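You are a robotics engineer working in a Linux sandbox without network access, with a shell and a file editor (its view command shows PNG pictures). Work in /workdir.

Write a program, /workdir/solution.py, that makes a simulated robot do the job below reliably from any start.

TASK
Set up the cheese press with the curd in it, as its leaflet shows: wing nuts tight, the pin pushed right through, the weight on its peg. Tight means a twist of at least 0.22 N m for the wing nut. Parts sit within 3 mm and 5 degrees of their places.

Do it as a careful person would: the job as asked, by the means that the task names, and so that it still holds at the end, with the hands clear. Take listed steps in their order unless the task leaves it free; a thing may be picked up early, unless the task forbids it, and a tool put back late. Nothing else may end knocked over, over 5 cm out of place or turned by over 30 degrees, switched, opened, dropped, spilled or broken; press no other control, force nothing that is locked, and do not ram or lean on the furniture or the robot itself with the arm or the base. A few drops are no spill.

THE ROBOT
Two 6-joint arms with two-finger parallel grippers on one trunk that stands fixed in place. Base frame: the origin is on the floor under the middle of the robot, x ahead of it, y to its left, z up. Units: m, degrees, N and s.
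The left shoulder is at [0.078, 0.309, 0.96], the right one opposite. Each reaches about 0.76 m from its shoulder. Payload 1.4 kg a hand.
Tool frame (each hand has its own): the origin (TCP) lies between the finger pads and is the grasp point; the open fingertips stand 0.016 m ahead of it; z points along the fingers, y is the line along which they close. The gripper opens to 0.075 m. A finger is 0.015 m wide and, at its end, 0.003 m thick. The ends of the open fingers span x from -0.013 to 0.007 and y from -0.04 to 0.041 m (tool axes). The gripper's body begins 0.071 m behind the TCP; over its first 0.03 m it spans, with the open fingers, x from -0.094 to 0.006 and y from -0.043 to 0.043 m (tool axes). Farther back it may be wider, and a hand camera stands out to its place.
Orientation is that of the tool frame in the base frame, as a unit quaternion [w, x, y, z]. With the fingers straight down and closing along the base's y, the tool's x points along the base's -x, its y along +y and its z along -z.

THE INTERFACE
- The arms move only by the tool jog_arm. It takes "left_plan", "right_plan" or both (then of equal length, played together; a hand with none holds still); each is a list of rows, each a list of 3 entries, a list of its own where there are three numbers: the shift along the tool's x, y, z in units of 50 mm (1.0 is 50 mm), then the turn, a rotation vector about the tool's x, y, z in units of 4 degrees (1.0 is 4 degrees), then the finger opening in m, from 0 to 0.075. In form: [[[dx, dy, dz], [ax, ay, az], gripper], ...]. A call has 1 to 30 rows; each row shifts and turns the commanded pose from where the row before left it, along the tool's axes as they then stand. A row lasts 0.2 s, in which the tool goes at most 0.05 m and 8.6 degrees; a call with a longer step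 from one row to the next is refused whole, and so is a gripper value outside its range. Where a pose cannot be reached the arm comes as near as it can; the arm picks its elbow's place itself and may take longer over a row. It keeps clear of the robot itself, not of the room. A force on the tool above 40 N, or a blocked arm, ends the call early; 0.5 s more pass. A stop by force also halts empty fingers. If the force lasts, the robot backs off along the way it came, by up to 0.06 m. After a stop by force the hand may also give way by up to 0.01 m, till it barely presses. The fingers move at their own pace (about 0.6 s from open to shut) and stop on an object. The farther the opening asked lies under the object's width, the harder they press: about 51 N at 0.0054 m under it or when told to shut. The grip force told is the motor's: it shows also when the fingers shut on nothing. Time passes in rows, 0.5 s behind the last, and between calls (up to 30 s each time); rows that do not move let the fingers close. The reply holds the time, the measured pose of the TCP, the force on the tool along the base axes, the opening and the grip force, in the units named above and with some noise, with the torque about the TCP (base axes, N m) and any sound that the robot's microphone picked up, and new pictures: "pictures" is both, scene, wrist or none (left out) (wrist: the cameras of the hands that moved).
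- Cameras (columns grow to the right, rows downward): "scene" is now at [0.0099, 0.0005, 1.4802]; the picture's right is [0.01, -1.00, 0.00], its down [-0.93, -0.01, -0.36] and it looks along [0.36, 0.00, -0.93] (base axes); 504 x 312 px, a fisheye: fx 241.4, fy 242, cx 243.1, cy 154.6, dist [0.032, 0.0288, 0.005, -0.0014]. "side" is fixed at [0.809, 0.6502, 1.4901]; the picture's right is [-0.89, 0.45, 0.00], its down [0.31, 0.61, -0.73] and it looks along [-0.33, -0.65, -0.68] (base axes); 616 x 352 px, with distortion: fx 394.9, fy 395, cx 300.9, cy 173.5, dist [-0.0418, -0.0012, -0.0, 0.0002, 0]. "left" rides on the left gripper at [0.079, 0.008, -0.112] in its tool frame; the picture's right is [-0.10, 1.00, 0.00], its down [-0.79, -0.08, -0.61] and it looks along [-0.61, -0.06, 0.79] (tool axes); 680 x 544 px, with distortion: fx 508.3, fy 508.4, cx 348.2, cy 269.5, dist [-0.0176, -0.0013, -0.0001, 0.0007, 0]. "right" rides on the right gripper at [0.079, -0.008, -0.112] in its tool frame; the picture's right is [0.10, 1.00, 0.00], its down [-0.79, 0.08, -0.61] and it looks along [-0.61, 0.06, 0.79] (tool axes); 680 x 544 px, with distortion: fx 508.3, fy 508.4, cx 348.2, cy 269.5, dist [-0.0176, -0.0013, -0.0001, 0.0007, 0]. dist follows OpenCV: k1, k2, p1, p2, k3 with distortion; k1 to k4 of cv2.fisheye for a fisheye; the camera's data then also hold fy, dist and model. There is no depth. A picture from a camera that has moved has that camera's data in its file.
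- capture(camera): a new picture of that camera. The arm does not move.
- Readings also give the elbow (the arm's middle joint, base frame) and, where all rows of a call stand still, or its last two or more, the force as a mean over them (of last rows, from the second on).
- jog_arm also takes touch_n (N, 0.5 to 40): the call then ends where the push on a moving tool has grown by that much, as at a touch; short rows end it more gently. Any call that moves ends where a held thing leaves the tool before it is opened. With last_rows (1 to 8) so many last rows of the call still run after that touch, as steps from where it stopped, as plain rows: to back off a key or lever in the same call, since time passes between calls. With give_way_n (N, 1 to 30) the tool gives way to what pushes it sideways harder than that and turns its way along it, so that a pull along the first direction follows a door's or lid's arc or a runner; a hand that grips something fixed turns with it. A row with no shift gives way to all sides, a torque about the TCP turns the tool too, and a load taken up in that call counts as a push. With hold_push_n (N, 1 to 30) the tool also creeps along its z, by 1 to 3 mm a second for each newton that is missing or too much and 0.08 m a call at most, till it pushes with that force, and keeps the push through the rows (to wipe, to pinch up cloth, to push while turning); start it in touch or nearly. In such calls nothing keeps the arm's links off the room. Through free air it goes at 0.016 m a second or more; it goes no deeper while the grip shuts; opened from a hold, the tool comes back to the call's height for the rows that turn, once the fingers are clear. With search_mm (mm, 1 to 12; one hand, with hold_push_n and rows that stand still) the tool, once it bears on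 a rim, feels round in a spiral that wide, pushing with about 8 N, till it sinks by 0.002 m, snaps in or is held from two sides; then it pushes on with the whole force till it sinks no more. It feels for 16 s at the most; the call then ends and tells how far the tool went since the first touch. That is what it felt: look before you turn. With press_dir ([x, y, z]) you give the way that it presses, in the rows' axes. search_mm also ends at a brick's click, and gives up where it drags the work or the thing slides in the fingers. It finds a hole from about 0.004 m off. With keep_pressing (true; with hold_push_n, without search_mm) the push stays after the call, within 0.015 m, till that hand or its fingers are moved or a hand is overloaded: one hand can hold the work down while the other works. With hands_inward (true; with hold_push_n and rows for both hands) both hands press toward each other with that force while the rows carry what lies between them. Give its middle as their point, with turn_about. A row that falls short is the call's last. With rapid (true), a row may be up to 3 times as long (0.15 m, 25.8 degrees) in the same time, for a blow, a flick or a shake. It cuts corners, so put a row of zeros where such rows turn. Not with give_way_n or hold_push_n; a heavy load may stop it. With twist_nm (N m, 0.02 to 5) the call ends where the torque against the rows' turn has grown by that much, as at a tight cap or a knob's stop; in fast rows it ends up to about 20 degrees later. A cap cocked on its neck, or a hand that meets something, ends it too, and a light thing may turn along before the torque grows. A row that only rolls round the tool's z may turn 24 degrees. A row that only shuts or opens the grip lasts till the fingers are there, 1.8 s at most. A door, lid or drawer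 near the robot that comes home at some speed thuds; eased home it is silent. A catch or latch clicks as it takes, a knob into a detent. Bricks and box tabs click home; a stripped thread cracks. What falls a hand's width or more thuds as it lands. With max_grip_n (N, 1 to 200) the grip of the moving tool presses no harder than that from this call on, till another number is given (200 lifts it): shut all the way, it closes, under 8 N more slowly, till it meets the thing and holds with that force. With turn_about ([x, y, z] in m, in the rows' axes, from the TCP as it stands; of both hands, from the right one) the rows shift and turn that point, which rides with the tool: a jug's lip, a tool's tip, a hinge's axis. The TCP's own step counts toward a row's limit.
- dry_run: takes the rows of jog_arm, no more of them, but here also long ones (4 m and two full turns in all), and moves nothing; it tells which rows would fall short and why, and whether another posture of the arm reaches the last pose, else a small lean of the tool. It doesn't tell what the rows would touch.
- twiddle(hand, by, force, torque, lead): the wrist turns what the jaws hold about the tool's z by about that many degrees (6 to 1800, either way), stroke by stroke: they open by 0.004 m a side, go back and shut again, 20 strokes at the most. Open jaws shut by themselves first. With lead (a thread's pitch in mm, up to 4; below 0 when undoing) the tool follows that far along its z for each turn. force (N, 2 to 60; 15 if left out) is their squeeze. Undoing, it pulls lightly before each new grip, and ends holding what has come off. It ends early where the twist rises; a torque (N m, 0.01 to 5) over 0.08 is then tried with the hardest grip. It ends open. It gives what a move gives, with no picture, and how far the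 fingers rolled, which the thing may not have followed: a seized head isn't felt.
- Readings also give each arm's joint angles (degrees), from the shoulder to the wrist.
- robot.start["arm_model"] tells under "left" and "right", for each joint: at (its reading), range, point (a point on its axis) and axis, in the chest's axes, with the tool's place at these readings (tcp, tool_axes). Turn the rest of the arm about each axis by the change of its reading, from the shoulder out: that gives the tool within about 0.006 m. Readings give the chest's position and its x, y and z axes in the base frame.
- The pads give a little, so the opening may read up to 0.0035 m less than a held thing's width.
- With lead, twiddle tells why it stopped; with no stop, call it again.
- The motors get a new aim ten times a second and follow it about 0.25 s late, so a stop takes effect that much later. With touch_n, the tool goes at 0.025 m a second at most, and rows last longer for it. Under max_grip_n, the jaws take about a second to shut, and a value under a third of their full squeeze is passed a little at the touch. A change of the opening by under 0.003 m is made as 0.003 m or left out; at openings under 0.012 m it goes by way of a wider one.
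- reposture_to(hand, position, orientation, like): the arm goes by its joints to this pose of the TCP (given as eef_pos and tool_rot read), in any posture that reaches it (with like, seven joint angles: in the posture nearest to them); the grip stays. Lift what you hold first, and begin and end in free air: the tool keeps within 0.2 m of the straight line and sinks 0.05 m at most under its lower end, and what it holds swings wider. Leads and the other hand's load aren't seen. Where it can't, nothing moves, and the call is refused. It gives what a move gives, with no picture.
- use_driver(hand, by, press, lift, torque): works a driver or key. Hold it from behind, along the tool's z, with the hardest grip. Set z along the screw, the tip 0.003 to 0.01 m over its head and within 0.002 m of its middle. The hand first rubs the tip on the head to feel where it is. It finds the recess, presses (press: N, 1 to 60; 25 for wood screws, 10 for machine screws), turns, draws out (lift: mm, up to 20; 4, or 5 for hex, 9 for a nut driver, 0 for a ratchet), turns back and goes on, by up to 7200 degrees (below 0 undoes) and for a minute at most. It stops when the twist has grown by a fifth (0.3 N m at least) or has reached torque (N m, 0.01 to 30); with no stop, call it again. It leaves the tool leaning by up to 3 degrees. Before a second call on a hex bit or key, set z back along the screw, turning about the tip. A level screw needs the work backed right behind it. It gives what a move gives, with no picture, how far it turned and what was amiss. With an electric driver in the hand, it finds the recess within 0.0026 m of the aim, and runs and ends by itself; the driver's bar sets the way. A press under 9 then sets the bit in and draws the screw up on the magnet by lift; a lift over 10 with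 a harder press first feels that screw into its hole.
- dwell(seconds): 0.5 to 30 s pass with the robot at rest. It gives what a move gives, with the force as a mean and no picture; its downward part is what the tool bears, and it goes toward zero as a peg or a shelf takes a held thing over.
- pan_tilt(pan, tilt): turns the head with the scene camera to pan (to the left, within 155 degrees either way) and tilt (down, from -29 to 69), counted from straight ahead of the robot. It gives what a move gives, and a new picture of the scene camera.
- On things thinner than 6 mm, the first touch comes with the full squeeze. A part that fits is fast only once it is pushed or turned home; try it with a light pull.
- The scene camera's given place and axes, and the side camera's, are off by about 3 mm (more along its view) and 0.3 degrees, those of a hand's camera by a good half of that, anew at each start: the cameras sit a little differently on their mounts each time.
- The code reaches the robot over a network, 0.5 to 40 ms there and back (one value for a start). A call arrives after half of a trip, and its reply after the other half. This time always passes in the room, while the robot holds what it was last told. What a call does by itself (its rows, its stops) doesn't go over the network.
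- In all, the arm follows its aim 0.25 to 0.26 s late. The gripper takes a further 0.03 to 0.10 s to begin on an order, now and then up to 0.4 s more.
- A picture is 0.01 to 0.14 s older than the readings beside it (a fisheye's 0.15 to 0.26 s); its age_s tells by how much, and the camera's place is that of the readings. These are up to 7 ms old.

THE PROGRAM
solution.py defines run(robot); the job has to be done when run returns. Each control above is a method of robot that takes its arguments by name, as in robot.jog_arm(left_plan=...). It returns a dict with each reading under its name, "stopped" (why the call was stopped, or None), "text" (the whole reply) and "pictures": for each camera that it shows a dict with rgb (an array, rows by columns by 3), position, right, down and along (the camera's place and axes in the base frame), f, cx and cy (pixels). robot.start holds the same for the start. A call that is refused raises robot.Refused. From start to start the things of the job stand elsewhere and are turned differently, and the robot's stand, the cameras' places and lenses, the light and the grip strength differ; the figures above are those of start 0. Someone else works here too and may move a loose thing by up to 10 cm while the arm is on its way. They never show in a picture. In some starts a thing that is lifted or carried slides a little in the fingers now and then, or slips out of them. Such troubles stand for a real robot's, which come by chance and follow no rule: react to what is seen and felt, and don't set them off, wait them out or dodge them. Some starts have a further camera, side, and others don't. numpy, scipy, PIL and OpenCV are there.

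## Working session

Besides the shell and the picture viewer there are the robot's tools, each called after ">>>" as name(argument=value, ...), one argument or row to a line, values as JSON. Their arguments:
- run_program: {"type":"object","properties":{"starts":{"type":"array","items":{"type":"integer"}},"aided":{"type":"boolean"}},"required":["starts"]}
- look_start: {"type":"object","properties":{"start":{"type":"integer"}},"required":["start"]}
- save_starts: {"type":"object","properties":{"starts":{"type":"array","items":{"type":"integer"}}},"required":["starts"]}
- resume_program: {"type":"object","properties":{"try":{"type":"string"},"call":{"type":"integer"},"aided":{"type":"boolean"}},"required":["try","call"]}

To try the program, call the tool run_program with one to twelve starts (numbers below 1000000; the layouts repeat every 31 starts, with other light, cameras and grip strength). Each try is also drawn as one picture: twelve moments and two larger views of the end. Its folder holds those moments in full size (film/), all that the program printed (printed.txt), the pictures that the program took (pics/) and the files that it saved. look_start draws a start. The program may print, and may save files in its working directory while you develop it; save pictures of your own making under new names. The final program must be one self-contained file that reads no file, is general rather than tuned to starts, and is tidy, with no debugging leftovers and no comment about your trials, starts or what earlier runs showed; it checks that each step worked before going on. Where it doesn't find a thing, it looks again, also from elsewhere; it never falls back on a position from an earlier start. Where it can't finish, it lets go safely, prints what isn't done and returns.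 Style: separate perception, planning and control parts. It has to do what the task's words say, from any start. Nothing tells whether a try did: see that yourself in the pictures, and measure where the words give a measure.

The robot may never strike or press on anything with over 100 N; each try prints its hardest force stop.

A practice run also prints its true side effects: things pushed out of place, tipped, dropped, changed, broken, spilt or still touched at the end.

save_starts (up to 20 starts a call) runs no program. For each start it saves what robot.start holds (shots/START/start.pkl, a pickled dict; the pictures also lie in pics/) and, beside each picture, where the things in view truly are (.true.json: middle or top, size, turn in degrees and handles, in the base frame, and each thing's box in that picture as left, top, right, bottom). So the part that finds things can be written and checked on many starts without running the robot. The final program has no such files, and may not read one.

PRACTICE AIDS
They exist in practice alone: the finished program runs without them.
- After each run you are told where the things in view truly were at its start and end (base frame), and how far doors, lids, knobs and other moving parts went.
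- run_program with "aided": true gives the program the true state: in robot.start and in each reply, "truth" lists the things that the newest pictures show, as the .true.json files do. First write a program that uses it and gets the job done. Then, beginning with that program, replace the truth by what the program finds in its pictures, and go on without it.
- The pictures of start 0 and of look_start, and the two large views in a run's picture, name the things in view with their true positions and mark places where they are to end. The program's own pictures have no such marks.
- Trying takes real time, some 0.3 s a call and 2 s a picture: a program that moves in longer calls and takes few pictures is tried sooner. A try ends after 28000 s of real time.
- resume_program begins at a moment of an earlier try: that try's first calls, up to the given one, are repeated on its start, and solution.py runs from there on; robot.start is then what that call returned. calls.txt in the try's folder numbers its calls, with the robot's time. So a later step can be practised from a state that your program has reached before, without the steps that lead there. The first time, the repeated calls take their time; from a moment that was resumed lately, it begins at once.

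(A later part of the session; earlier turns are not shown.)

View /workdir/tmp/a.png

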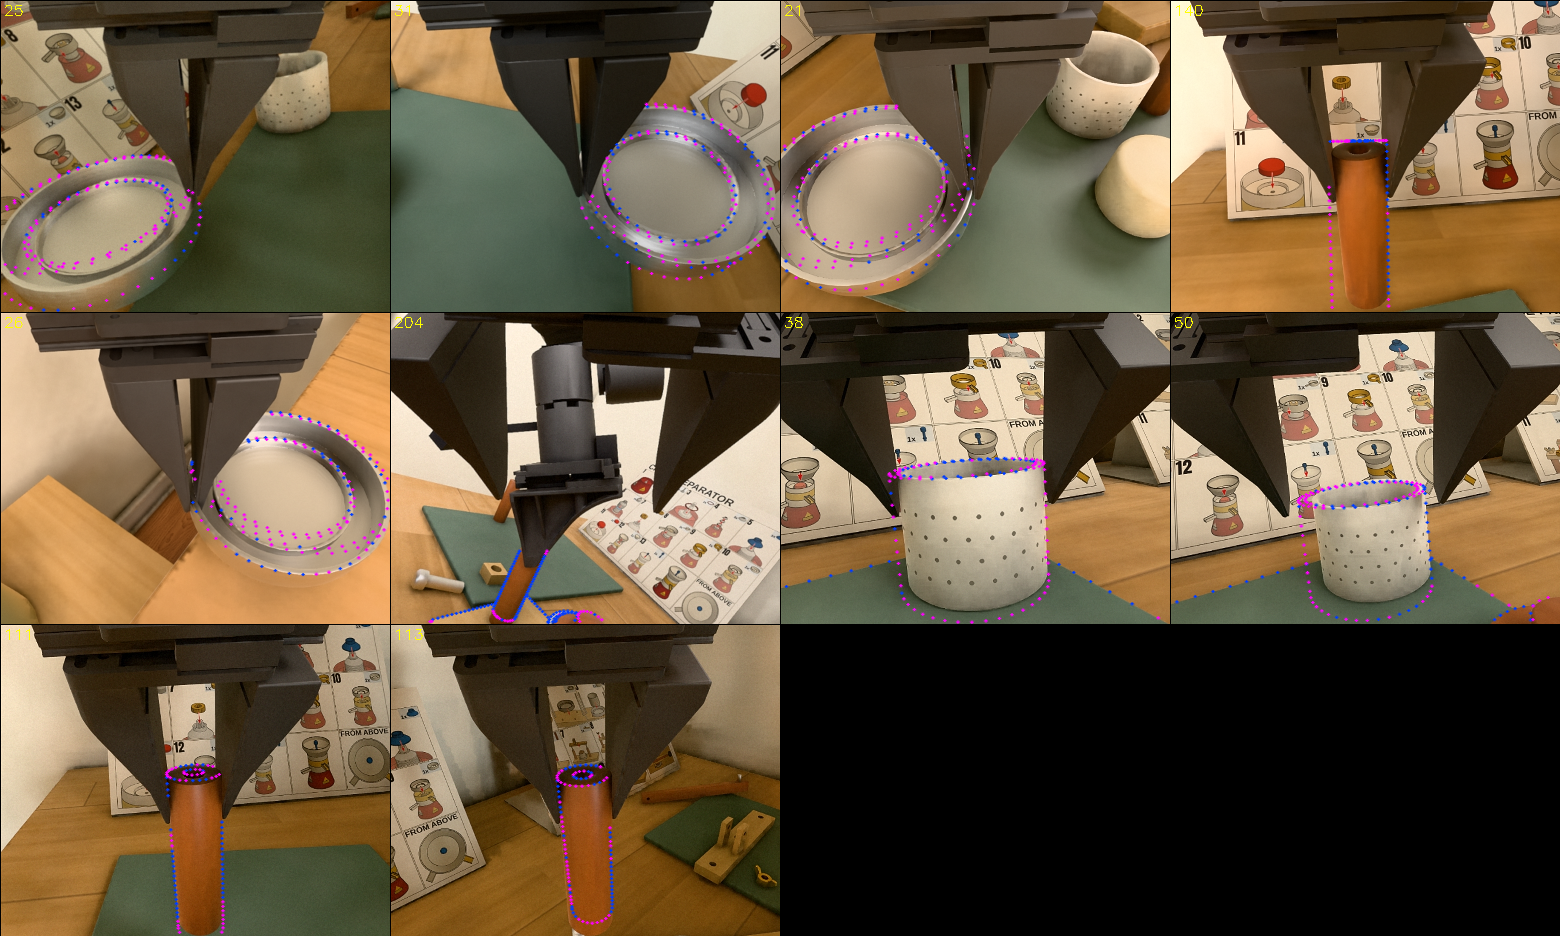

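```bash
cd /workdir && cat > tmp/m4.py <<'EOF'
import sys; sys.path.insert(0,'/workdir/dev')
from hv import *
def catch2(self, thing, views, seen=None):
    def fit_from(start, reaches):
        set_values(errors, [start, *first[1:]])
        self.follow(views, [thing], seen, reaches)
        moved = norm((thing.error.value - first[0]) / spread)
        found.append((self.fit(thing, views) - 0.01 * moved, moved, [error.value for error in errors]))
        return found[-1][0]
    errors = [thing.error] + [posture.error for view in views for posture in view.postures.values()]
    first, found, spread = [error.value for error in errors], [], thing.error.spread
    fit_from(first[0], (8, 4, 3)); fit_from(first[0], (3, 3))
    starts = self.by_colour(thing, views)
    thing.error.spread = 4 * spread
    for s in starts: fit_from(s, (10, 6, 4, 3))
    for k in range(30): fit_from(first[0] + 2 * spread * self.rng.normal(size=6), (20, 12, 6, 3))
    thing.error.spread = spread
    print('  ', ' '.join('%d' % (100 * f[0]) for f in found))
    _, moved, values = max(found, key=lambda entry: entry[0])
    set_values(errors, values)
    return self.fit(thing, views)
ims = []
for a in sys.argv[1:]:
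    if '_start' in a: run = a; continue
    n, _, kind = a.partition(':'); sc, views, free, seen, _ = get(run, n); t = sc.all(kind)[0] if kind else free[-1]
    for x in sc.things: x.shape = x.shape if x.kind == 'curd' else SHAPES[x.kind]
    if t.kind == 'dish' and t.parent in HANDS: t.error.spread[3] = max(t.error.spread[3], 5 * DEG)
    P = t.pose(views[-1].postures); f0 = sc.fit(t, views); t0 = time.process_time(); f = catch2(sc, t, views, seen); D = inverse(P) @ t.pose(views[-1].postures)
    print(run, n, t.kind, f'{f0:.2f} -> {f:.2f}', 'err', t.error.value[:3] / MM, t.error.value[3:] / DEG, f'cpu {time.process_time() - t0:.1f}')
    ims.append(viz.overlay(views[-1], seen or sc.things, sc.things, None, None, 390, label=f'{n}'))
viz.sheet(ims, 4)
EOF
export OMP_NUM_THREADS=1 OPENBLAS_NUM_THREADS=1 && python tmp/m4.py 050_start34 25 050_start39 31 050_start46 21 140 050_start47 26 050_start31 204 38 50 050_start58 111 113
```

```text
   24 24 3 0 0 17 18 10 8 19 9 0 14 7 23 15 6 11 3 51 10 22 16 27 13 15 21 11 21 9 15 15 5 34 4
050_start34 25 dish 0.24 -> 0.55 err [ 2.9  -1.35  7.76] [-0.39 -7.53  0.47] cpu 1.3
   41 30 9 -3 0 14 20 22 26 0 54 0 6 37 2 6 27 20 23 28 13 19 13 24 55 10 17 10 27 55 55 10 20 22 55
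050_start39 31 dish 0.29 -> 0.59 err [-2.79  1.61  3.99] [ 6.34  1.52 -1.78] cpu 1.4
   33 33 18 16 1 47 28 20 33 60 35 24 20 21 31 0 24 59 31 25 60 35 36 10 22 15 37 59 11 28 48 20 15 18 20
050_start46 21 dish 0.33 -> 0.64 err [1.98 0.7  3.8 ] [  1.58 -11.45  -0.97] cpu 1.5
   44 42 30 31 27 25 14 26 34 12 35 44 66 37 26 34 28 21 36 36 17 36 19 40 17 37 37 32 37 16 16 49 16 44 38
050_start46 140 pillar 0.44 -> 0.73 err [-8.25 -0.62 12.61] [  1.44 -18.95  -1.36] cpu 1.1
   38 36 33 20 9 22 12 22 38 15 11 10 14 39 21 15 25 25 11 17 2 36 35 16 29 32 19 17 21 31 55 23 22 21 15
050_start47 26 dish 0.37 -> 0.60 err [2.87 1.62 4.03] [ 0.79 -9.86  1.53] cpu 1.5
   59 58 58 34 44 72 15 56 7 22 60 71 57 30 72 64 54 64 57 52 10 6 65 31 34 58 57 58 57 20 53 57 25 61 18
050_start31 204 pillar 0.60 -> 0.77 err [ 8.11 -0.87 10.76] [ 0.3   0.66 -0.08] cpu 8.7
   34 38 12 12 -9 37 39 20 24 41 31 37 41 23 30 30 28 25 32 37 43 32 30 21 41 34 10 38 41 39 32 26 37 36 43
050_start31 38 mould 0.40 -> 0.45 err [-1.93  0.76  0.96] [-0.17 -0.33  0.1 ] cpu 5.5
   32 32 28 23 17 35 29 24 52 52 31 25 53 23 13 28 10 28 47 31 24 28 27 22 25 23 28 25 24 30 50 24 52 11 27
050_start31 50 mould 0.31 -> 0.60 err [ 8.25 -4.57 -2.08] [-1.58 -1.9  -0.1 ] cpu 5.3
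   44 43 55 32 45 32 44 17 12 21 44 37 20 53 40 27 46 34 34 16 16 47 26 48 19 16 49 31 33 31 45 42 21 45 33
050_start58 111 pillar 0.41 -> 0.58 err [ 2.34 -0.56  1.32] [-0.18  4.    0.4 ] cpu 0.9
   42 37 45 41 47 35 24 63 63 18 30 33 28 22 44 30 48 45 27 35 26 40 63 25 28 62 18 33 63 51 28 63 28 24 44
050_start58 113 pillar 0.42 -> 0.67 err [ 5.44  0.23 -3.29] [-0.29  2.32  0.17] cpu 1.0
```

View /workdir/tmp/a.png

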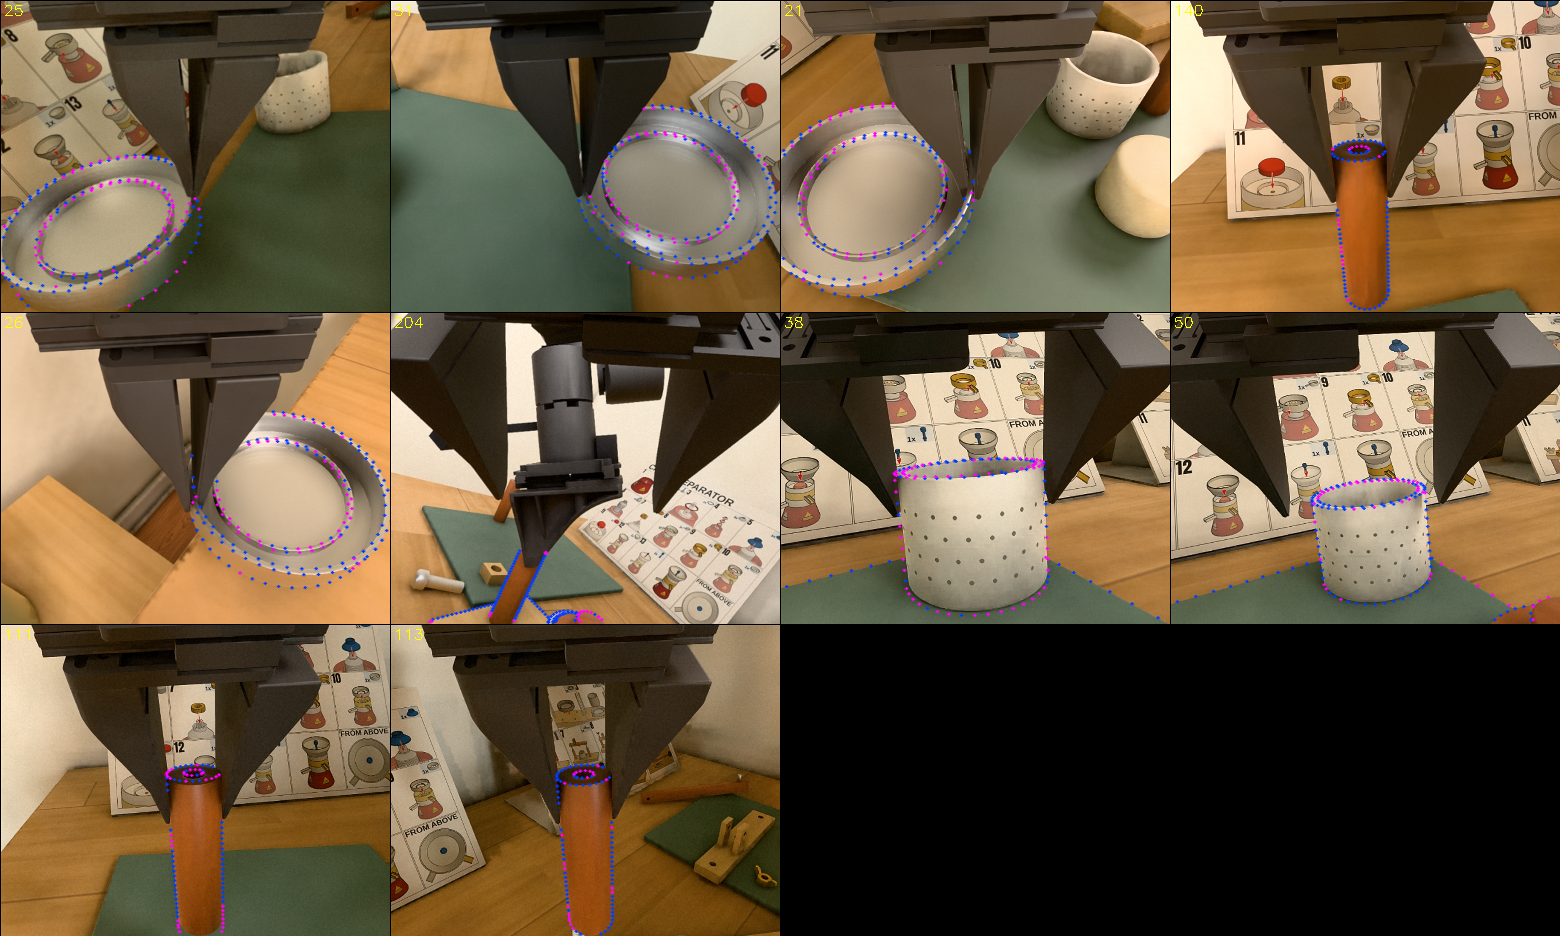

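```bash
cd /workdir && cat dev/ed.py && grep -n "def edges_near" -A8 src/22_view.py && grep -n "GOOD_FIT\|set_values\|\.stepped\|without" src/*.py
```

```text
def sub(path, old, new, count=1):
    path = '/workdir/' + (path if '/' in path else 'src/' + path)
    import glob
    path, = glob.glob(path + '*') if not path.endswith('.py') else [path]
    s = open(path).read()
    assert old in s, (path, old)
    open(path, 'w').write(s.replace(old, new, count))
def cut(path, first, last, new):
    """replace from the start of `first` up to (not including) `last`"""
    import glob
    path = '/workdir/' + (path if '/' in path else 'src/' + path)
    path, = glob.glob(path + '*') if not path.endswith('.py') else [path]
    s = open(path).read(); i = s.index(first); j = s.index(last, i) if last else len(s)
    open(path, 'w').write(s[:i] + new + s[j:])
172:    def edges_near(self, pixels, normals, reach):
173-        """Offsets and clearness of the four best edges across each normal."""
174-        steps = np.arange(-reach - 1, reach + 2)
175-        lines = pixels[:, None] + steps[:, None] * normals[:, None]
176-        low, high = np.maximum(lines.min(axis=(0, 1)) - 3, 0).astype(int), (lines.max(axis=(0, 1)) + 4).astype(int)
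177-        slopes = sample(self.slopes[low[1]:high[1], low[0]:high[0]].astype(np.float32), lines - low, cv2.INTER_CUBIC)
178-        doubled = np.c_[normals[:, 0] ** 2 - normals[:, 1] ** 2, 2 * normals[:, 0] * normals[:, 1]]
179-        across = np.sum(slopes[..., 1:] * doubled[:, None], axis=2)
180-        power = np.sqrt(np.maximum(slopes[..., 0] + across, 0) / 2)
src/20_frames.py:17:def set_values(errors, values):
src/20_frames.py:39:        return self.stepped(self.error.value)
src/20_frames.py:77:    turns the hand there without shifting it.
src/24_search.py:87:GOOD_FIT = 0.6
src/26_scene.py:59:    def sheets(self, views, whole=False, without=None):
src/26_scene.py:66:            if thing.kind != "board" and thing is not without:
src/26_scene.py:136:            set_values(errors, [start, *first[1:]])
src/26_scene.py:144:        if fit_from(first[0], (8, 4, 3)) < GOOD_FIT + 0.07 and fit_from(first[0], (3, 3)) < GOOD_FIT > found[0][0]:
src/26_scene.py:146:            any(fit_from(start, (10, 6, 4, 3)) > GOOD_FIT for start in starts)
src/26_scene.py:148:        set_values(errors, values)
src/26_scene.py:162:            poses = thing.stepped(thing.error.value + steps)
src/50_space.py:19:    def __init__(self, scene, hand, postures, without=(), close=(), later=()):
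src/50_space.py:25:                       for t in scene.things if t.parent != hand and t not in without]
src/52_moves.py:22:        """Which of the takes bring the open hand round the part without touching it."""
src/52_moves.py:359:        """The goal of lowering the part to the table without turning it upright."""
src/52_moves.py:470:            spaces = [Space(self.scene, hand, postures, without, [self.base]) for without in ([], [self.base])]
src/70_rig.py:18:        """Takes in what the joints lag behind after a move, or after a hum without heading; noise is in degrees."""
src/80_hands.py:223:            if scene.fit(doubted, views) < GOOD_FIT and scene.catch(doubted, views, things) < least:
```

```bash
cd /workdir && cat > tmp/e.py <<'EOF'
import sys; sys.path.insert(0,'/workdir/dev')
from ed import *
sub('22', '"""Offsets and clearness of the four best edges across each normal."""', '"""Offsets and clearness of the few best edges across each normal."""')
sub('22', 'best = np.argsort(-clear, axis=1)[:, :4]', 'best = np.argsort(-clear, axis=1)[:, :max(4, reach // 5)]')
cut('22', '    def pull(self, moved, width):', '    def weighted(', '''    def twists(self):
        """For each error, the twist that it gives the thing against the camera."""
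        twists = collections.defaultdict(int)
        for sign, frame in ((1, self.thing), (-1, self.view.camera)):
            for error, lever in frame.levers(self.view.postures):
                twists[error] += sign * lever
        return twists

    def pull(self, moved, width):
        """Where each edge point is drawn to, and how surely."""
        near = self.clear * np.exp(-0.5 * ((self.offsets - moved[..., None]) / width) ** 2)
        total = near.sum(axis=-1)
        return np.sum(near * self.offsets, axis=-1) / (total + 1e-9), total / (total + 0.15)

''')
cut('22', '    def supported(self):', 'def matches_of', '''    def supported(self, moved):
        return np.max(self.clear * np.exp(-0.5 * ((self.offsets - moved[..., None]) / 1.3) ** 2), axis=-1) @ self.weights


def extent(matches):
    return sum(match.weights.sum() for match in matches)


def support(matches):
    """The share of the edges that the pictures bear out."""
    return sum(match.supported(np.zeros(1)) for match in matches) / (extent(matches) + 8)


def leaps(matches, error, rng, count):
    """Changes of an error that would bring the edges onto others farther off, the most promising first."""
    rows = [(match.rows @ match.twists()[error] * error.spread).astype(np.float32) for match in matches]
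    steps = rng.normal(size=(count, 6)) * rng.uniform(0.7, 3, (count, 1))
    for width in (9, 7, 5, 4, 3, 2, 1.5):
        normal, drive = np.eye(6) / 16, 0
        for match, own in zip(matches, rows):
            target, sure = match.pull(steps.astype(np.float32) @ own.T, width)
            weighted = own.T * (match.weights * sure / max(1, width / 2) ** 2)[:, None]
            normal, drive = normal + weighted @ own, drive + weighted @ target[..., None]
        steps = np.linalg.solve(normal, drive)[..., 0]
    fits = sum(match.supported(steps @ own.T) for match, own in zip(matches, rows)) / extent(matches)
    steps = steps[np.argsort(0.01 * norm(steps) - fits)]
    while len(steps):
        yield steps[0] * error.spread
        steps = steps[norm(steps - steps[0]) > 0.8]


''')
cut('22', '''            for sign, frame in ((1, match.thing), (-1, match.view.camera)):''', '            rows.append(twist)', '''            for error, lever in match.twists().items():
                if error in slots:
                    twist[:, slots[error]] = lever
''')
cut('26', '    def catch(self', '    def confirm(', '''    def catch(self, thing, views, seen=None):
        """Fits a thing that may be well off its guess, and tells its fit; a far leap has to fit clearly better."""
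        def fit_from(start, reaches):
            thing.error.value = start
            adjust(views, group, [thing.error], self.things, reaches)
            matches = matches_of(views, group, self.things, 3)
            leap = norm((thing.error.value - first) / spread)
            return support(matches) - leap * (0.008 + 0.5 / (extent(matches) + 1)), leap, thing.error.value

        group, first, spread = self.group(thing), thing.error.value, thing.error.spread
        self.follow(views, [thing], seen)
        best = fit_from(thing.error.value, [3])
        thing.error.spread = 4 * spread
        for enough in (0.75, 0.6, 0.5):
            thing.error.value = best[2]
            if best[0] < enough and (matches := matches_of(views, group, self.things, 40)):
                for start in [best[2] + step for step in itertools.islice(leaps(matches, Error(spread, thing.error), self.rng, 100), 3)]:
                    found = fit_from(start, (8, 4, 3))
                    best = found if found[0] > best[0] + 0.03 else best
        _, leap, thing.error.value = best
        thing.error.spread = spread
        if leap > 2:
            thing.recentre()
        self.follow(views, [thing], seen, (4, 3))
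        return self.fit(thing, views)

    def group(self, thing):
        """The base stands for the whole press."""
        return self.press() if thing.kind == "base" else [thing]

    def fit(self, thing, views):
        """The share of the thing's edges that the views bear out."""
        return support(matches_of(views, self.group(thing), self.things, 3))

''')
sub('26', 'leaps(matches, Error(spread, thing.error), self.rng, 100)', 'leaps(matches, thing.error, self.rng, 100)')
sub('22', 'rng.uniform(0.7, 3, (count, 1))', 'rng.uniform(0.17, 0.75, (count, 1))')
sub('22', 'np.eye(6) / 16, 0', 'np.eye(6), 0')
sub('22', '0.01 * norm(steps) - fits', '0.04 * norm(steps) - fits')
sub('22', 'norm(steps - steps[0]) > 0.8', 'norm(steps - steps[0]) > 0.2')
sub('26', 'shown = sum(match.weights.sum() for match in matches_of(views, [thing], self.things, 3))', 'shown = extent(matches_of(views, [thing], self.things, 3))')
sub('26', ', whole=False, without=None)', ', whole=False)')
sub('26', ' and thing is not without:', ':')
sub('00', 'import contextlib', 'import collections\nimport contextlib')
cut('20', 'def set_values', 'class Frame', '')
EOF
python tmp/e.py && ./build.sh dev/harness.py dev/x_run.py && export OMP_NUM_THREADS=1 OPENBLAS_NUM_THREADS=1 && python tmp/m3.py 050_start34 25 050_start39 31 050_start46 21 140 050_start47 26 42:base 460:base 050_start31 204 38 50 050_start58 111 113
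```

```text
050_start34 25 dish 0.24 -> 0.55 moved [-5.53 -0.38 -7.28] [ 0.11  7.52 -1.63] cpu 0.3
050_start39 31 dish 0.29 -> 0.59 moved [1.72 1.13 2.38] [-5.24  2.79  0.91] cpu 0.3
050_start46 21 dish 0.33 -> 0.63 moved [-1.1  -0.75 -6.03] [-0.78 10.55  0.35] cpu 0.3
050_start46 140 pillar 0.44 -> 0.73 moved [-21.91   0.7   -1.37] [ 1.23 20.21  1.06] cpu 0.2
050_start47 26 dish 0.37 -> 0.60 moved [-2.4   1.71 -3.85] [-4.64 -6.97 -1.28] cpu 0.3
050_start47 42 base 0.49 -> 0.49 moved [-0.03  0.04  0.  ] [-0.01 -0.    0.  ] cpu 1.2
050_start47 460 base 0.49 -> 0.49 moved [ 0.09  0.04 -0.03] [-0.04  0.11 -0.01] cpu 4.8
050_start31 204 pillar 0.60 -> 0.64 moved [ 0.05 -0.06 -2.81] [-0.07 -0.15 -0.06] cpu 0.5
050_start31 38 mould 0.40 -> 0.58 moved [ 3.82 -2.26 -0.46] [-0.51 -0.16 -0.02] cpu 0.5
050_start31 50 mould 0.31 -> 0.59 moved [16.52 -8.62 -3.7 ] [-1.8  -2.28 -0.14] cpu 0.4
050_start58 111 pillar 0.41 -> 0.57 moved [ 3.24 -0.12 -6.09] [-0.03 -9.89 -0.17] cpu 0.2
050_start58 113 pillar 0.42 -> 0.67 moved [ 8.56 -1.48  2.46] [-0.46 -3.25  0.24] cpu 0.1
```

```bash
cd /workdir && cat > tmp/e.py <<'EOF'
import sys; sys.path.insert(0,'/workdir/dev')
from ed import *
sub('20', 'class Frame:', '''def set_values(errors, values):
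    for error, value in zip(errors, values):
        error.value = value


class Frame:''')
cut('26', '    def catch(self', '    def group(', '''    def catch(self, thing, views, seen=None):
        """Fits a thing that may be well off its guess, and tells its fit; a far leap has to fit clearly better."""
        def fit_from(values, step):
            set_values(errors, [values[0] + step, *values[1:]])
            self.follow(views, [thing], seen)
            matches = matches_of(views, self.group(thing), self.things, 3)
            leap = norm((thing.error.value - first) / spread)
            return support(matches) - leap * (0.008 + 0.5 / (extent(matches) + 1)), leap, [e.value for e in errors]

        errors = [thing.error] + [posture.error for view in views for posture in view.postures.values()]
        first, spread = thing.error.value, thing.error.spread
        best = fit_from([error.value for error in errors], 0)
        thing.error.spread = 4 * spread
        for enough, view in itertools.product((0.72, 0.55, 0.45), views):
            set_values(errors, values := best[2])
            if self.fit(thing, [view]) < enough and (matches := matches_of([view], self.group(thing), self.things, 40)):
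                for step in leaps(matches, thing.error, self.rng):
                    found = fit_from(values, step)
                    best = found if found[0] > best[0] + 0.03 else best
        set_values(errors, best[2])
        thing.error.spread = spread
        if best[1] > 2:
            thing.recentre()
        self.follow(views, [thing], seen, (4, 3))
        return self.fit(thing, views)

''')
cut('22', 'def leaps(', 'def matches_of', '''def leaps(matches, error, rng):
    """The few changes of an error that promise best to bring the edges onto others farther off."""
    rows = [(match.rows @ match.twists()[error] * error.spread).astype(np.float32) for match in matches]
    steps = rng.normal(size=(100, 6)) * rng.uniform(0.17, 0.75, (100, 1))
    for width in (9, 7, 5, 4, 3, 2, 1.5):
        normal, drive = np.eye(6), 0
        for match, own in zip(matches, rows):
            target, sure = match.pull(steps.astype(np.float32) @ own.T, width)
            weighted = own.T * (match.weights * sure / max(1, width / 2) ** 2)[:, None]
            normal, drive = normal + weighted @ own, drive + weighted @ target[..., None]
        steps = np.linalg.solve(normal, drive)[..., 0]
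    fits = sum(match.supported(steps @ own.T) for match, own in zip(matches, rows)) / (extent(matches) + 8)
    chosen, least = [np.zeros(6)], support(matches) - 0.08
    for row in np.argsort(0.04 * norm(steps) - fits):
        if fits[row] > least and norm(np.array(chosen) - steps[row]).min() > 0.2:
            chosen.append(steps[row])
    return [step * error.spread for step in chosen[1:4]]


''')
EOF
python tmp/e.py && ./build.sh dev/harness.py dev/x_run.py && export OMP_NUM_THREADS=1 OPENBLAS_NUM_THREADS=1 && python tmp/m3.py 050_start34 25 050_start39 31 050_start46 21 140 050_start47 26 42:base 460:base 050_start31 204 38 50 050_start58 111 113; grep -n "^STANDING\|^PINNED\|^ON_THREAD" src/*
```

```text
050_start34 25 dish 0.24 -> 0.55 moved [-5.53 -0.38 -7.28] [ 0.11  7.53 -1.64] cpu 0.3
050_start39 31 dish 0.29 -> 0.59 moved [1.72 1.13 2.39] [-5.24  2.79  0.91] cpu 0.2
050_start46 21 dish 0.33 -> 0.63 moved [-1.11 -0.76 -6.04] [-0.78 10.56  0.35] cpu 0.2
050_start46 140 pillar 0.44 -> 0.47 moved [ 3.05 -0.23 -0.06] [-0.04 -0.06  0.  ] cpu 0.2
050_start47 26 dish 0.37 -> 0.60 moved [-2.38  1.67 -3.9 ] [-4.66 -6.98 -1.26] cpu 0.2
050_start47 42 base 0.49 -> 0.49 moved [-0.02  0.04  0.  ] [-0.01 -0.    0.  ] cpu 1.6
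050_start47 460 base 0.49 -> 0.49 moved [ 0.72 -0.16  0.09] [-0.    0.12  0.06] cpu 5.2
050_start31 204 pillar 0.60 -> 0.59 moved [-0.05  0.05  1.11] [-0.29 -0.2  -0.16] cpu 2.0
050_start31 38 mould 0.40 -> 0.40 moved [-3.28  2.1   0.35] [-0.4   0.3   0.08] cpu 1.3
050_start31 50 mould 0.31 -> 0.59 moved [16.47 -8.68 -3.65] [-1.78 -2.3  -0.12] cpu 0.6
050_start58 111 pillar 0.41 -> 0.60 moved [ 2.02  0.03 -3.87] [-0.2  -8.99 -0.28] cpu 0.1
050_start58 113 pillar 0.42 -> 0.66 moved [ 8.59 -1.5   2.5 ] [-0.51 -3.21  0.21] cpu 0.1
src/52_moves.py:76:STANDING = spread_of([6, 6, 0.3], [0.25, 0.25, 4])
src/52_moves.py:78:ON_THREAD = spread_of([0.3, 0.3, 1], [0.5, 0.5, 12])
src/52_moves.py:80:PINNED = spread_of([0.3, 0.6, 0.3], [0.5, 0.8, 1.5])
```

```bash
cd /workdir && cat > tmp/m5.py <<'EOF'
import sys; sys.path.insert(0,'/workdir/dev')
from hv import *
def leaps2(matches, error, rng, widths, n, lo, hi):
    rows = [(match.rows @ match.twists()[error] * error.spread).astype(np.float32) for match in matches]
    steps = rng.normal(size=(n, 6)) * rng.uniform(lo, hi, (n, 1))
    for width in widths:
        normal, drive = np.eye(6), 0
        for match, own in zip(matches, rows):
            target, sure = match.pull(steps.astype(np.float32) @ own.T, width)
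            weighted = own.T * (match.weights * sure / max(1, width / 2) ** 2)[:, None]
            normal, drive = normal + weighted @ own, drive + weighted @ target[..., None]
        steps = np.linalg.solve(normal, drive)[..., 0]
    fits = sum(match.supported(steps @ own.T) for match, own in zip(matches, rows)) / (extent(matches) + 8)
    return fits, steps * error.spread
for a in sys.argv[1:]:
    if '_start' in a: run = a; continue
    n, _, kind = a.partition(':'); sc, views, free, seen, _ = get(run, n); t = sc.all(kind)[0] if kind else free[-1]
    for x in sc.things: x.shape = x.shape if x.kind == 'curd' else SHAPES[x.kind]
    t.error.spread = t.error.spread * 4
    for v in views:
        m = matches_of([v], sc.group(t), sc.things, 40); print(run, n, t.kind, f'{support(m):.2f} ext {extent(m):.0f} n {sum(len(x.weights) for x in m)}', t.error.spread[:3] / 4 / MM, t.error.value[:3] / MM)
        for widths in ((9, 7, 5, 4, 3, 2, 1.5), (20, 14, 10, 7, 5, 3, 2, 1.5), (5, 5, 4, 4, 3, 2, 1.5)):
            t0 = time.process_time(); f, s = leaps2(m, t.error, sc.rng, widths, 200, 0.17, 0.9); i = np.argmax(f)
            print(f'    {widths[0]} best {f[i]:.2f} x{np.sum(f > f[i] - 0.03)}', s[i, :3] / MM, s[i, 3:] / DEG, f'{time.process_time() - t0:.2f}')
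EOF
export OMP_NUM_THREADS=1 OPENBLAS_NUM_THREADS=1 && python tmp/m5.py 050_start46 140 050_start47 42:base 460:base 050_start31 204 38; python dev/hv.py 050_start47 42:w 460:w 050_start31 204:w
```

```text
050_start46 140 pillar 0.44 ext 76 n 83 [2.5 1.  2.5] [-3.69  0.57  1.71]
    9 best 0.59 x21 [-18.3   -3.13   9.13] [ 0.49 -4.6  -0.63] 0.01
    20 best 0.59 x24 [-18.43  -3.09   9.35] [ 0.61 -4.47 -0.84] 0.01
    5 best 0.59 x6 [-18.1   -3.06   8.91] [ 0.58 -4.76 -0.8 ] 0.01
050_start47 42 base 0.73 ext 119 n 127 [6.  6.  0.3] [ 0.3  -0.78 -0.43]
    9 best 0.73 x16 [-0.15 -0.05  0.03] [-0.01 -0.11  0.  ] 0.02
    20 best 0.73 x60 [-0.33 -0.11 -0.31] [-0.05 -0.32 -0.03] 0.02
    5 best 0.73 x6 [-0.13 -0.04  0.01] [-0.01 -0.1  -0.01] 0.02
050_start47 42 base 0.28 ext 150 n 248 [6.  6.  0.3] [ 0.3  -0.78 -0.43]
    9 best 0.52 x17 [-7.26  0.62  1.07] [ 0.35 -1.42  0.8 ] 0.04
    20 best 0.53 x91 [-7.26  0.61  1.1 ] [ 0.34 -1.41  0.8 ] 0.04
    5 best 0.52 x5 [-7.26  0.63  1.05] [ 0.36 -1.42  0.8 ] 0.04
050_start47 460 base 0.45 ext 501 n 589 [6.  6.  0.3] [-4.31  2.4   0.16]
    9 best 0.48 x8 [ 0.51 10.25 -5.42] [ 0.54 -0.84 -0.19] 0.09
    20 best 0.45 x85 [ 0.1  -0.13 -0.13] [-0.01 -0.09 -0.03] 0.10
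    5 best 0.50 x3 [ 0.33 10.95 -5.83] [ 0.24 -0.75 -0.11] 0.10
050_start47 460 base 0.64 ext 89 n 90 [6.  6.  0.3] [-4.31  2.4   0.16]
    9 best 0.70 x10 [-0.8   3.33  1.09] [ 1.31 -0.84  0.39] 0.02
    20 best 0.70 x1 [-0.31  6.55  0.67] [ 0.75 -0.71  0.2 ] 0.02
    5 best 0.69 x10 [0.05 7.55 0.11] [ 0.65 -0.67  0.2 ] 0.02
050_start31 204 pillar 0.52 ext 86 n 89 [2.5 1.  2.5] [ 2.04 -0.79  0.58]
    9 best 0.56 x23 [-5.08  0.13 -7.06] [ 0.06  0.31 -0.15] 0.01
    20 best 0.57 x46 [-3.46 -0.05 -7.81] [-0.07 -1.71  0.16] 0.02
    5 best 0.56 x17 [-2.17 -0.04 -7.31] [-0.05 -2.76  0.09] 0.01
050_start31 204 pillar 0.65 ext 49 n 63 [2.5 1.  2.5] [ 2.04 -0.79  0.58]
    9 best 0.68 x133 [-1.96  2.77 -3.91] [-2.86  0.25  2.07] 0.01
    20 best 0.68 x198 [-1.94  2.81 -3.91] [-2.88  0.24  2.07] 0.01
    5 best 0.68 x98 [-1.95  2.84 -3.9 ] [-2.74  0.24  1.92] 0.01
050_start31 38 mould 0.40 ext 110 n 118 [3.  3.  1.2] [-4.01  1.95  1.2 ]
    9 best 0.60 x17 [ 4.53 -2.41 -0.91] [-0.23 -0.48  0.26] 0.02
    20 best 0.57 x94 [ 4.72 -2.34 -0.92] [-0.31 -0.45  0.26] 0.02
    5 best 0.59 x19 [ 4.43 -2.34 -0.9 ] [-0.24 -0.46  0.46] 0.02
```

View /workdir/tmp/a.png

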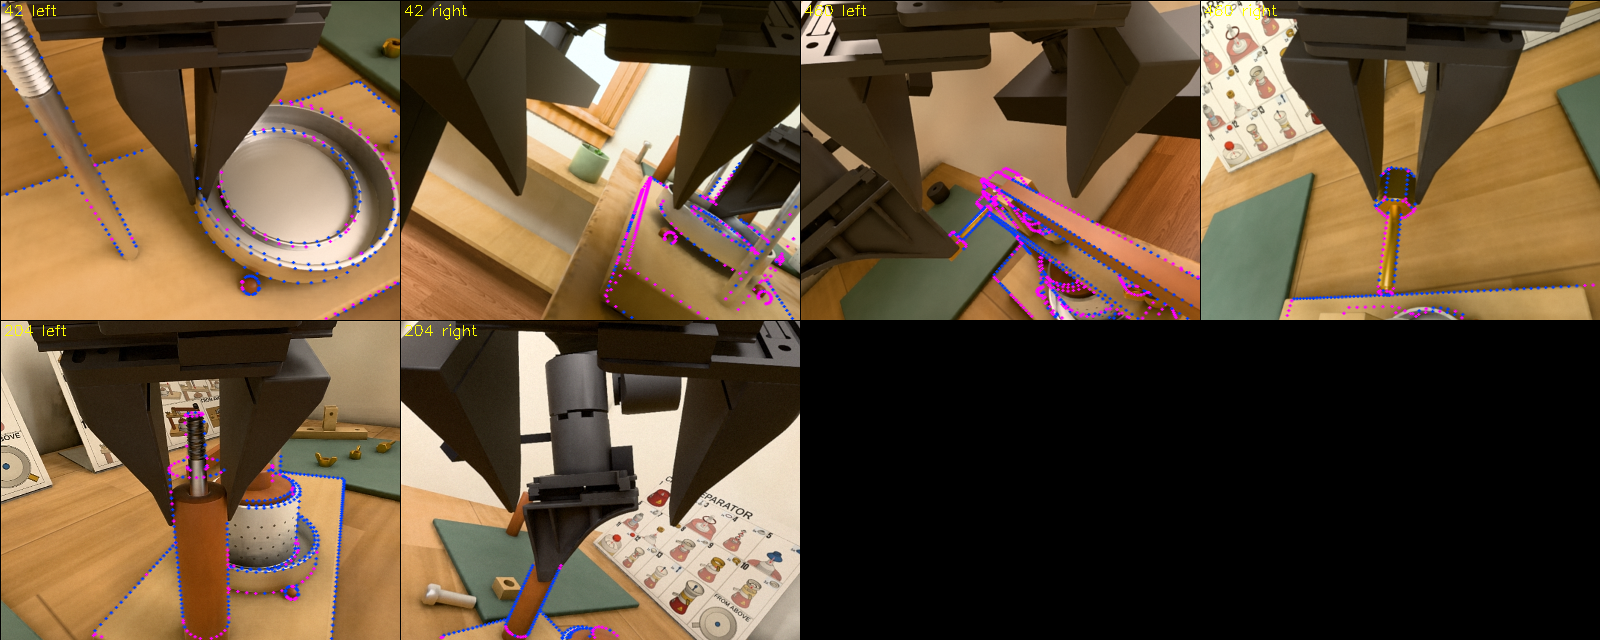

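```bash
cd /workdir && cat > tmp/e.py <<'EOF'
import sys; sys.path.insert(0,'/workdir/dev')
from ed import *
cut('26', '        for enough, view in itertools.product(', '        set_values(errors, best[2])\n        thing.error.spread', '''        for count, enough in enumerate(np.linspace(0.75, 0.53, 12)):
            set_values(errors, values := best[2])
            if self.fit(thing, views) > enough:
                break
            jolt = 2 * spread * self.rng.normal(size=6) * (count > 2)
            thing.error.value = values[0] + jolt
            matches = matches_of([views, views[:1], views[-1:]][count % 3], self.group(thing), self.things, 50)
            for step in leaps(matches, thing.error, self.rng, best[0] - 0.1) if matches else ():
                if norm((np.array(tried) - values[0] - jolt - step) / spread).min() > 0.7:
                    found = fit_from(values, jolt + step)
                    tried += [values[0] + jolt + step, found[2][0]]
                    best = found if found[0] > best[0] + 0.03 else best
''')
sub('26', '        thing.error.spread = 4 * spread\n', '        thing.error.spread, tried = 4 * spread, [thing.error.value]\n')
sub('22', 'def leaps(matches, error, rng):', 'def leaps(matches, error, rng, least):')
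sub('22', 'for width in (9, 7, 5, 4, 3, 2, 1.5):', 'for width in np.geomspace(rng.uniform(6, 20), 1.5, 7):')
cut('22', '    chosen, least = [np.zeros(6)]', 'def matches_of', '''    steps = steps[np.argsort(0.04 * norm(steps) - fits)[:np.sum(fits > least)]]
    return np.vstack([steps[:1], steps[norm(steps - steps[:1]) > 0.2][:1]]) * error.spread


''')
sub('22', 'The few changes of an error that promise best', 'The two changes of an error that promise best')
EOF
python tmp/e.py && ./build.sh dev/harness.py dev/x_run.py && export OMP_NUM_THREADS=1 OPENBLAS_NUM_THREADS=1 && cat > tmp/m6.py <<'EOF'
import sys; sys.path.insert(0,'/workdir/dev')
from hv import *
import collections
rng = np.random.default_rng(int(sys.argv[1])); files = sorted(glob.glob('/workdir/runs/050*/v*.pkl')); st = collections.defaultdict(list)
for p in rng.choice(files, int(sys.argv[2]), replace=False):
    sc, views, free, seen, _ = undump(p); t = free[-1]
    if seen and len(views) == 2 and rng.random() < 0.4: t = sc.all('base')[0]
    for x in sc.things: x.shape = x.shape if x.kind == 'curd' else SHAPES[x.kind]
    post = views[-1].postures; pts = t.shape.middle + np.array([[0, 0, -0.015], [0, 0, 0.015]])
    rel = lambda: carry(inverse(views[0].pose()) @ t.pose(post), pts)
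    f0 = sc.fit(t, views); P = rel(); t0 = time.process_time(); f1 = sc.catch(t, views, seen); c1 = time.process_time() - t0; d1 = norm(rel() - P).max()
    if d1 > 0.003: print('JUMP', p[14:], t.kind, f'{f0:.2f} -> {f1:.2f} {d1/MM:.1f}')
    P = rel(); t.error.value = t.error.value + 2 * t.error.spread * rng.normal(size=6); t.recentre()
    t0 = time.process_time(); f2 = sc.catch(t, views, seen); d2 = norm(rel() - P).max()
    st[t.kind + ('H' if t.parent in HANDS else '')].append((f1, c1, d2 < 0.003, f2 > f1 - 0.06, time.process_time() - t0))
for k, v in sorted(st.items()): print(k, len(v), np.round(np.mean(v, 0), 2).tolist())
EOF
python tmp/m3.py 050_start34 25 050_start39 31 050_start46 21 140 050_start47 26 42:base 460:base 050_start31 204 38 50 050_start58 111 113 & python tmp/m6.py 1 130 > tmp/o1.txt; wait; cat tmp/o1.txt
```

```text
050_start34 25 dish 0.24 -> 0.55 moved [-5.54 -0.39 -7.29] [ 0.11  7.52 -1.66] cpu 0.5
050_start39 31 dish 0.29 -> 0.59 moved [1.72 1.13 2.38] [-5.24  2.79  0.91] cpu 0.5
050_start46 21 dish 0.33 -> 0.63 moved [-1.12 -0.74 -6.07] [-0.7  10.58  0.34] cpu 0.6
050_start46 140 pillar 0.44 -> 0.73 moved [-21.9    0.7   -1.37] [ 1.22 20.21  1.04] cpu 0.1
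050_start47 26 dish 0.37 -> 0.59 moved [-2.38  1.66 -3.91] [-4.66 -6.98 -1.27] cpu 0.5
050_start47 42 base 0.49 -> 0.49 moved [-0.02  0.04  0.  ] [-0.01 -0.    0.  ] cpu 1.6
050_start47 460 base 0.49 -> 0.68 moved [14.81 -1.08 -3.84] [-1.18  0.52  0.18] cpu 4.8
050_start31 204 pillar 0.60 -> 0.77 moved [  0.03  -0.09 -11.97] [-0.07  0.01 -0.04] cpu 1.6
050_start31 38 mould 0.40 -> 0.38 moved [-2.53  1.7   0.35] [-0.01  0.19  0.03] cpu 2.7
050_start31 50 mould 0.31 -> 0.59 moved [16.44 -8.67 -3.65] [-1.79 -2.29 -0.08] cpu 1.7
050_start58 111 pillar 0.41 -> 0.50 moved [-0.75  0.23 -5.94] [ 0.3  -5.42  0.  ] cpu 0.6
050_start58 113 pillar 0.42 -> 0.67 moved [ 8.46 -1.51  2.39] [-0.5  -3.27  0.21] cpu 0.2
JUMP 050_start39/v249.pkl base 0.25 -> 0.68 16.3
JUMP 050_start39/v241.pkl base 0.25 -> 0.64 16.5
JUMP 050_start46/v140.pkl pillar 0.44 -> 0.73 27.1
JUMP 050_start47/v094.pkl pillar 0.61 -> 0.78 5.6
JUMP 050_start39/v204.pkl base 0.27 -> 0.58 19.1
JUMP 050_start39/v203.pkl base 0.26 -> 0.63 18.0
JUMP 050_start39/v207.pkl base 0.25 -> 0.65 17.9
JUMP 050_start34/v025.pkl dish 0.24 -> 0.55 10.4
JUMP 050_start47/v218.pkl nut 0.22 -> 0.63 4.3
JUMP 050_start31/v043.pkl mould 0.41 -> 0.61 3.5
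JUMP 050_start31/v063.pkl mould 0.37 -> 0.56 4.0
JUMP 050_start47/v263.pkl nut 0.15 -> 0.65 4.5
JUMP 050_start39/v255.pkl base 0.26 -> 0.69 17.7
JUMP 050_start33/v030.pkl base 0.30 -> 0.43 13.9
JUMP 050_start39/v099.pkl pillar 0.68 -> 0.67 3.3
JUMP 050_start58/v004.pkl base 0.42 -> 0.47 5.2
JUMP 050_start31/v031.pkl mould 0.33 -> 0.62 22.8
JUMP 050_start39/v269.pkl base 0.19 -> 0.62 16.3
JUMP 050_start39/v199.pkl base 0.25 -> 0.61 18.6
base 37 [0.58, 2.47, 0.84, 0.97, 2.59]
bridge 3 [0.77, 0.37, 1.0, 1.0, 0.76]
bridgeH 3 [0.81, 0.25, 1.0, 1.0, 0.67]
curd 3 [0.77, 0.31, 1.0, 1.0, 0.56]
curdH 1 [0.54, 2.82, 1.0, 1.0, 3.56]
dish 2 [0.74, 0.48, 1.0, 1.0, 0.56]
dishH 2 [0.57, 0.98, 1.0, 1.0, 1.1]
follower 5 [0.7, 1.06, 1.0, 1.0, 1.36]
lever 2 [0.85, 0.23, 1.0, 0.5, 0.58]
leverH 2 [0.76, 0.22, 0.5, 1.0, 0.55]
mould 8 [0.55, 1.45, 0.88, 1.0, 1.54]
mouldH 4 [0.55, 0.87, 1.0, 1.0, 0.82]
nut 23 [0.66, 1.2, 1.0, 1.0, 1.75]
nutH 4 [0.58, 1.44, 1.0, 1.0, 2.5]
pillar 14 [0.7, 0.62, 0.93, 0.93, 1.09]
pillarH 12 [0.67, 0.81, 0.83, 0.92, 1.19]
plunger 1 [0.63, 0.67, 1.0, 1.0, 0.76]
weight 2 [0.8, 0.4, 1.0, 1.0, 0.89]
weightH 2 [0.73, 0.09, 1.0, 1.0, 0.17]
```

```bash
cd /workdir && for s in 31 34 39 47; do grep -h "== CK" runs/050_start$s/printed.txt | awk '{printf "%s:%s/%s ", $4, $1, $8}'; echo; done; cat > tmp/m7.py <<'EOF'
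import sys; sys.path.insert(0,'/workdir/dev')
from hv import *
f = Scene.follow
def g(self, views, free, seen=None, reaches=(8, 4, 3)):
    t = free[0]; a = t.error.value[:3] / MM; f0 = [round(self.fit(t, [v]), 2) for v in views]; f(self, views, free, seen, reaches); print('  ', a, *f0, '->', t.error.value[:3] / MM, *[round(self.fit(t, [v]), 2) for v in views])
Scene.follow = g
for a in sys.argv[1:]:
    if '_start' in a: run = a; continue
    n, _, kind = a.partition(':'); sc, views, free, seen, _ = get(run, n); t = sc.all(kind)[0] if kind else free[-1]; print(a, [v.postures[v.camera.parent].error.value / DEG for v in views])
    for x in sc.things: x.shape = x.shape if x.kind == 'curd' else SHAPES[x.kind]
    sc.catch(t, views, seen)
EOF
export OMP_NUM_THREADS=1 OPENBLAS_NUM_THREADS=1; python tmp/m7.py 050_start47 42:base 050_start31 38 050_start58 111
```

```text
1parts:93/42 2base:94/42 3reach:133/45 4dish:198/52 5mould:431/87 6curd:498/94 7follower:557/100 
1parts:89/39 2base:90/39 3reach:238/59 4dish:449/92 5mould:511/98 6curd:606/108 7follower:658/115 8pillar:807/130 
1parts:98/42 2base:99/42 3reach:258/64 4dish:373/80 5mould:440/89 6curd:498/96 7follower:550/103 8pillar:637/111 9pillar:889/137 
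1parts:98/46 2base:99/46 3reach:169/53 4dish:339/75 5mould:408/84 6curd:468/91 7follower:524/98 8pillar:615/107 9pillar:690/115 10bridge:750/122 11nut:810/131 12nut:1265/165 13nut:1373/182 14nut:2073/228 15plunger:2152/240 16lever:2286/262 17pin:2448/287 
42:base [array([ 0.  , -0.21, -0.1 ,  0.28, -0.15, -0.11]), array([ 0.14,  0.02,  0.04,  0.01,  0.17, -0.42])]
   [ 0.3  -0.78 -0.43] 0.73 0.28 -> [ 0.29 -0.75 -0.43] 0.72 0.28
   [ 0.11 -0.86 -0.81] 0.71 0.25 -> [-0.   -0.8  -1.45] 0.71 0.28
   [-6.97 -0.15  0.66] 0.13 0.58 -> [-6.82 -1.19 -0.53] 0.2 0.6
   [-6.76  0.05  1.  ] 0.06 0.64 -> [-5.59 -1.13 -0.19] 0.21 0.65
   [-6.84 -0.35  0.28] 0.15 0.55 -> [-6.05 -1.85 -0.5 ] 0.28 0.61
   [-6.56  0.29  0.96] 0.09 0.56 -> [-4.08 -1.54 -0.35] 0.35 0.65
   [ 0.29 -0.75 -0.43] 0.72 0.28 -> [ 0.25 -0.8  -0.43] 0.72 0.29
38 [array([ 0.05, -0.04, -0.04, -0.15, -0.04,  0.05])]
   [-4.01  1.95  1.2 ] 0.4 -> [-7.27  3.33  1.62] 0.36
   [ 0.29 -0.39  0.34] 0.55 -> [-4.77  2.51  1.34] 0.41
   [ 0.3  -0.29  0.77] 0.45 -> [-4.37  2.2   1.31] 0.4
   [-0.23 -0.12  1.21] 0.45 -> [-1.64  0.67  1.47] 0.4
   [0.19 0.16 0.4 ] 0.49 -> [-3.83  1.8   1.24] 0.39
   [ 3.47 -1.88 -0.17] 0.43 -> [-4.17  1.94  1.28] 0.37
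   [-4.98  1.97  0.76] 0.31 -> [-9.02  4.56  1.9 ] 0.33
   [-0.13 -0.93  0.38] 0.4 -> [-3.98  1.85  1.26] 0.38
   [-0.09  0.14  0.39] 0.48 -> [-3.76  1.79  1.22] 0.39
   [-4.58  3.6   0.99] 0.36 -> [-9.02  5.24  1.95] 0.43
   [ 0.22 -0.42  0.25] 0.53 -> [-3.86  1.79  1.24] 0.39
   [-3.33  1.86  0.77] 0.44 -> [-7.57  3.46  1.76] 0.34
   [-4.06 -0.39  0.83] 0.39 -> [-9.07  0.94  1.67] 0.35
   [ 0.67 -1.35  0.71] 0.44 -> [-4.24  1.96  1.29] 0.39
   [ 1.56 -2.16  0.21] 0.37 -> [-3.85  1.81  1.24] 0.4
   [ 1.53 -1.81  0.81] 0.38 -> [-4.1   1.9   1.27] 0.37
   [ 0.43 -1.03  1.52] 0.36 -> [-1.53  0.6   1.43] 0.41
   [ 0.44 -0.63  0.29] 0.56 -> [-4.07  2.06  1.27] 0.41
   [-3.39  1.83  0.82] 0.44 -> [-7.58  3.52  1.74] 0.35
   [ 1.33 -1.14  0.51] 0.51 -> [-3.77  1.75  1.23] 0.39
   [-7.44 -0.03  1.16] 0.35 -> [-11.21   1.97   2.05] 0.34
   [-4.77  2.51  1.34] 0.41 -> [-6.53  3.64  1.58] 0.38
111 [array([0., 0., 0., 0., 0., 0.])]
   [ 1.07 -1.28 -0.32] 0.41 -> [ 1.17 -1.26 -0.5 ] 0.45
   [ 1.72 -1.04  3.54] 0.64 -> [-0.19 -1.41  6.75] 0.49
   [-1.5  -0.89 -5.78] 0.51 -> [-1.49 -1.1  -4.96] 0.35
   [ 0.11 -1.22  4.76] 0.53 -> [-0.21 -1.44  6.78] 0.48
   [ 3.7  -0.81  2.98] 0.54 -> [-0.32 -1.42  6.94] 0.49
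   [-12.61  -0.86  -4.62] 0.22 -> [-15.34  -0.72  -2.68] 0.56
   [ -3.1   -0.7  -11.25] 0.44 -> [-9.99 -1.89 -3.65] 0.29
   [ 0.86 -1.63  5.38] 0.54 -> [-0.57 -1.76  7.45] 0.49
   [-1.79 -1.69  6.08] 0.45 -> [-1.33 -2.14  8.35] 0.53
   [ 0.4  -0.85  7.91] 0.24 -> [ 0.87 -0.74  7.26] 0.42
   [-6.73 -2.89 12.42] 0.28 -> [-4.63 -4.17 10.92] 0.3
   [-0.11 -1.33  4.09] 0.56 -> [-4.8  -3.38 12.28] 0.42
   [ 0.08 -1.42  6.58] 0.53 -> [-0.08 -1.24  6.59] 0.51
   [ 1.18 -1.16  5.08] 0.46 -> [-0.17 -1.46  6.72] 0.49
   [ 0.65 -1.68 -0.27] 0.39 -> [ 7.31 -0.1  -9.54] 0.32
   [-6.71 -2.76  7.95] 0.41 -> [-8.5  -0.8   8.25] 0.51
   [ 0.32 -0.78  5.33] 0.47 -> [-1.18 -2.11  8.5 ] 0.49
   [-2.04 -0.57 -0.93] 0.43 -> [ 1.61 -0.48 -5.29] 0.49
   [-1.13 -0.43 -4.97] 0.44 -> [  4.54  -1.07 -12.85] 0.37
   [ 3.76 -1.14  1.02] 0.67 -> [-0.24 -1.36  6.81] 0.49
   [ 2.05 -1.32  1.83] 0.58 -> [ 0.87 -1.16  5.12] 0.56
   [0. 0. 0.] 0.56 -> [-0.9  -0.13  1.4 ] 0.5
```

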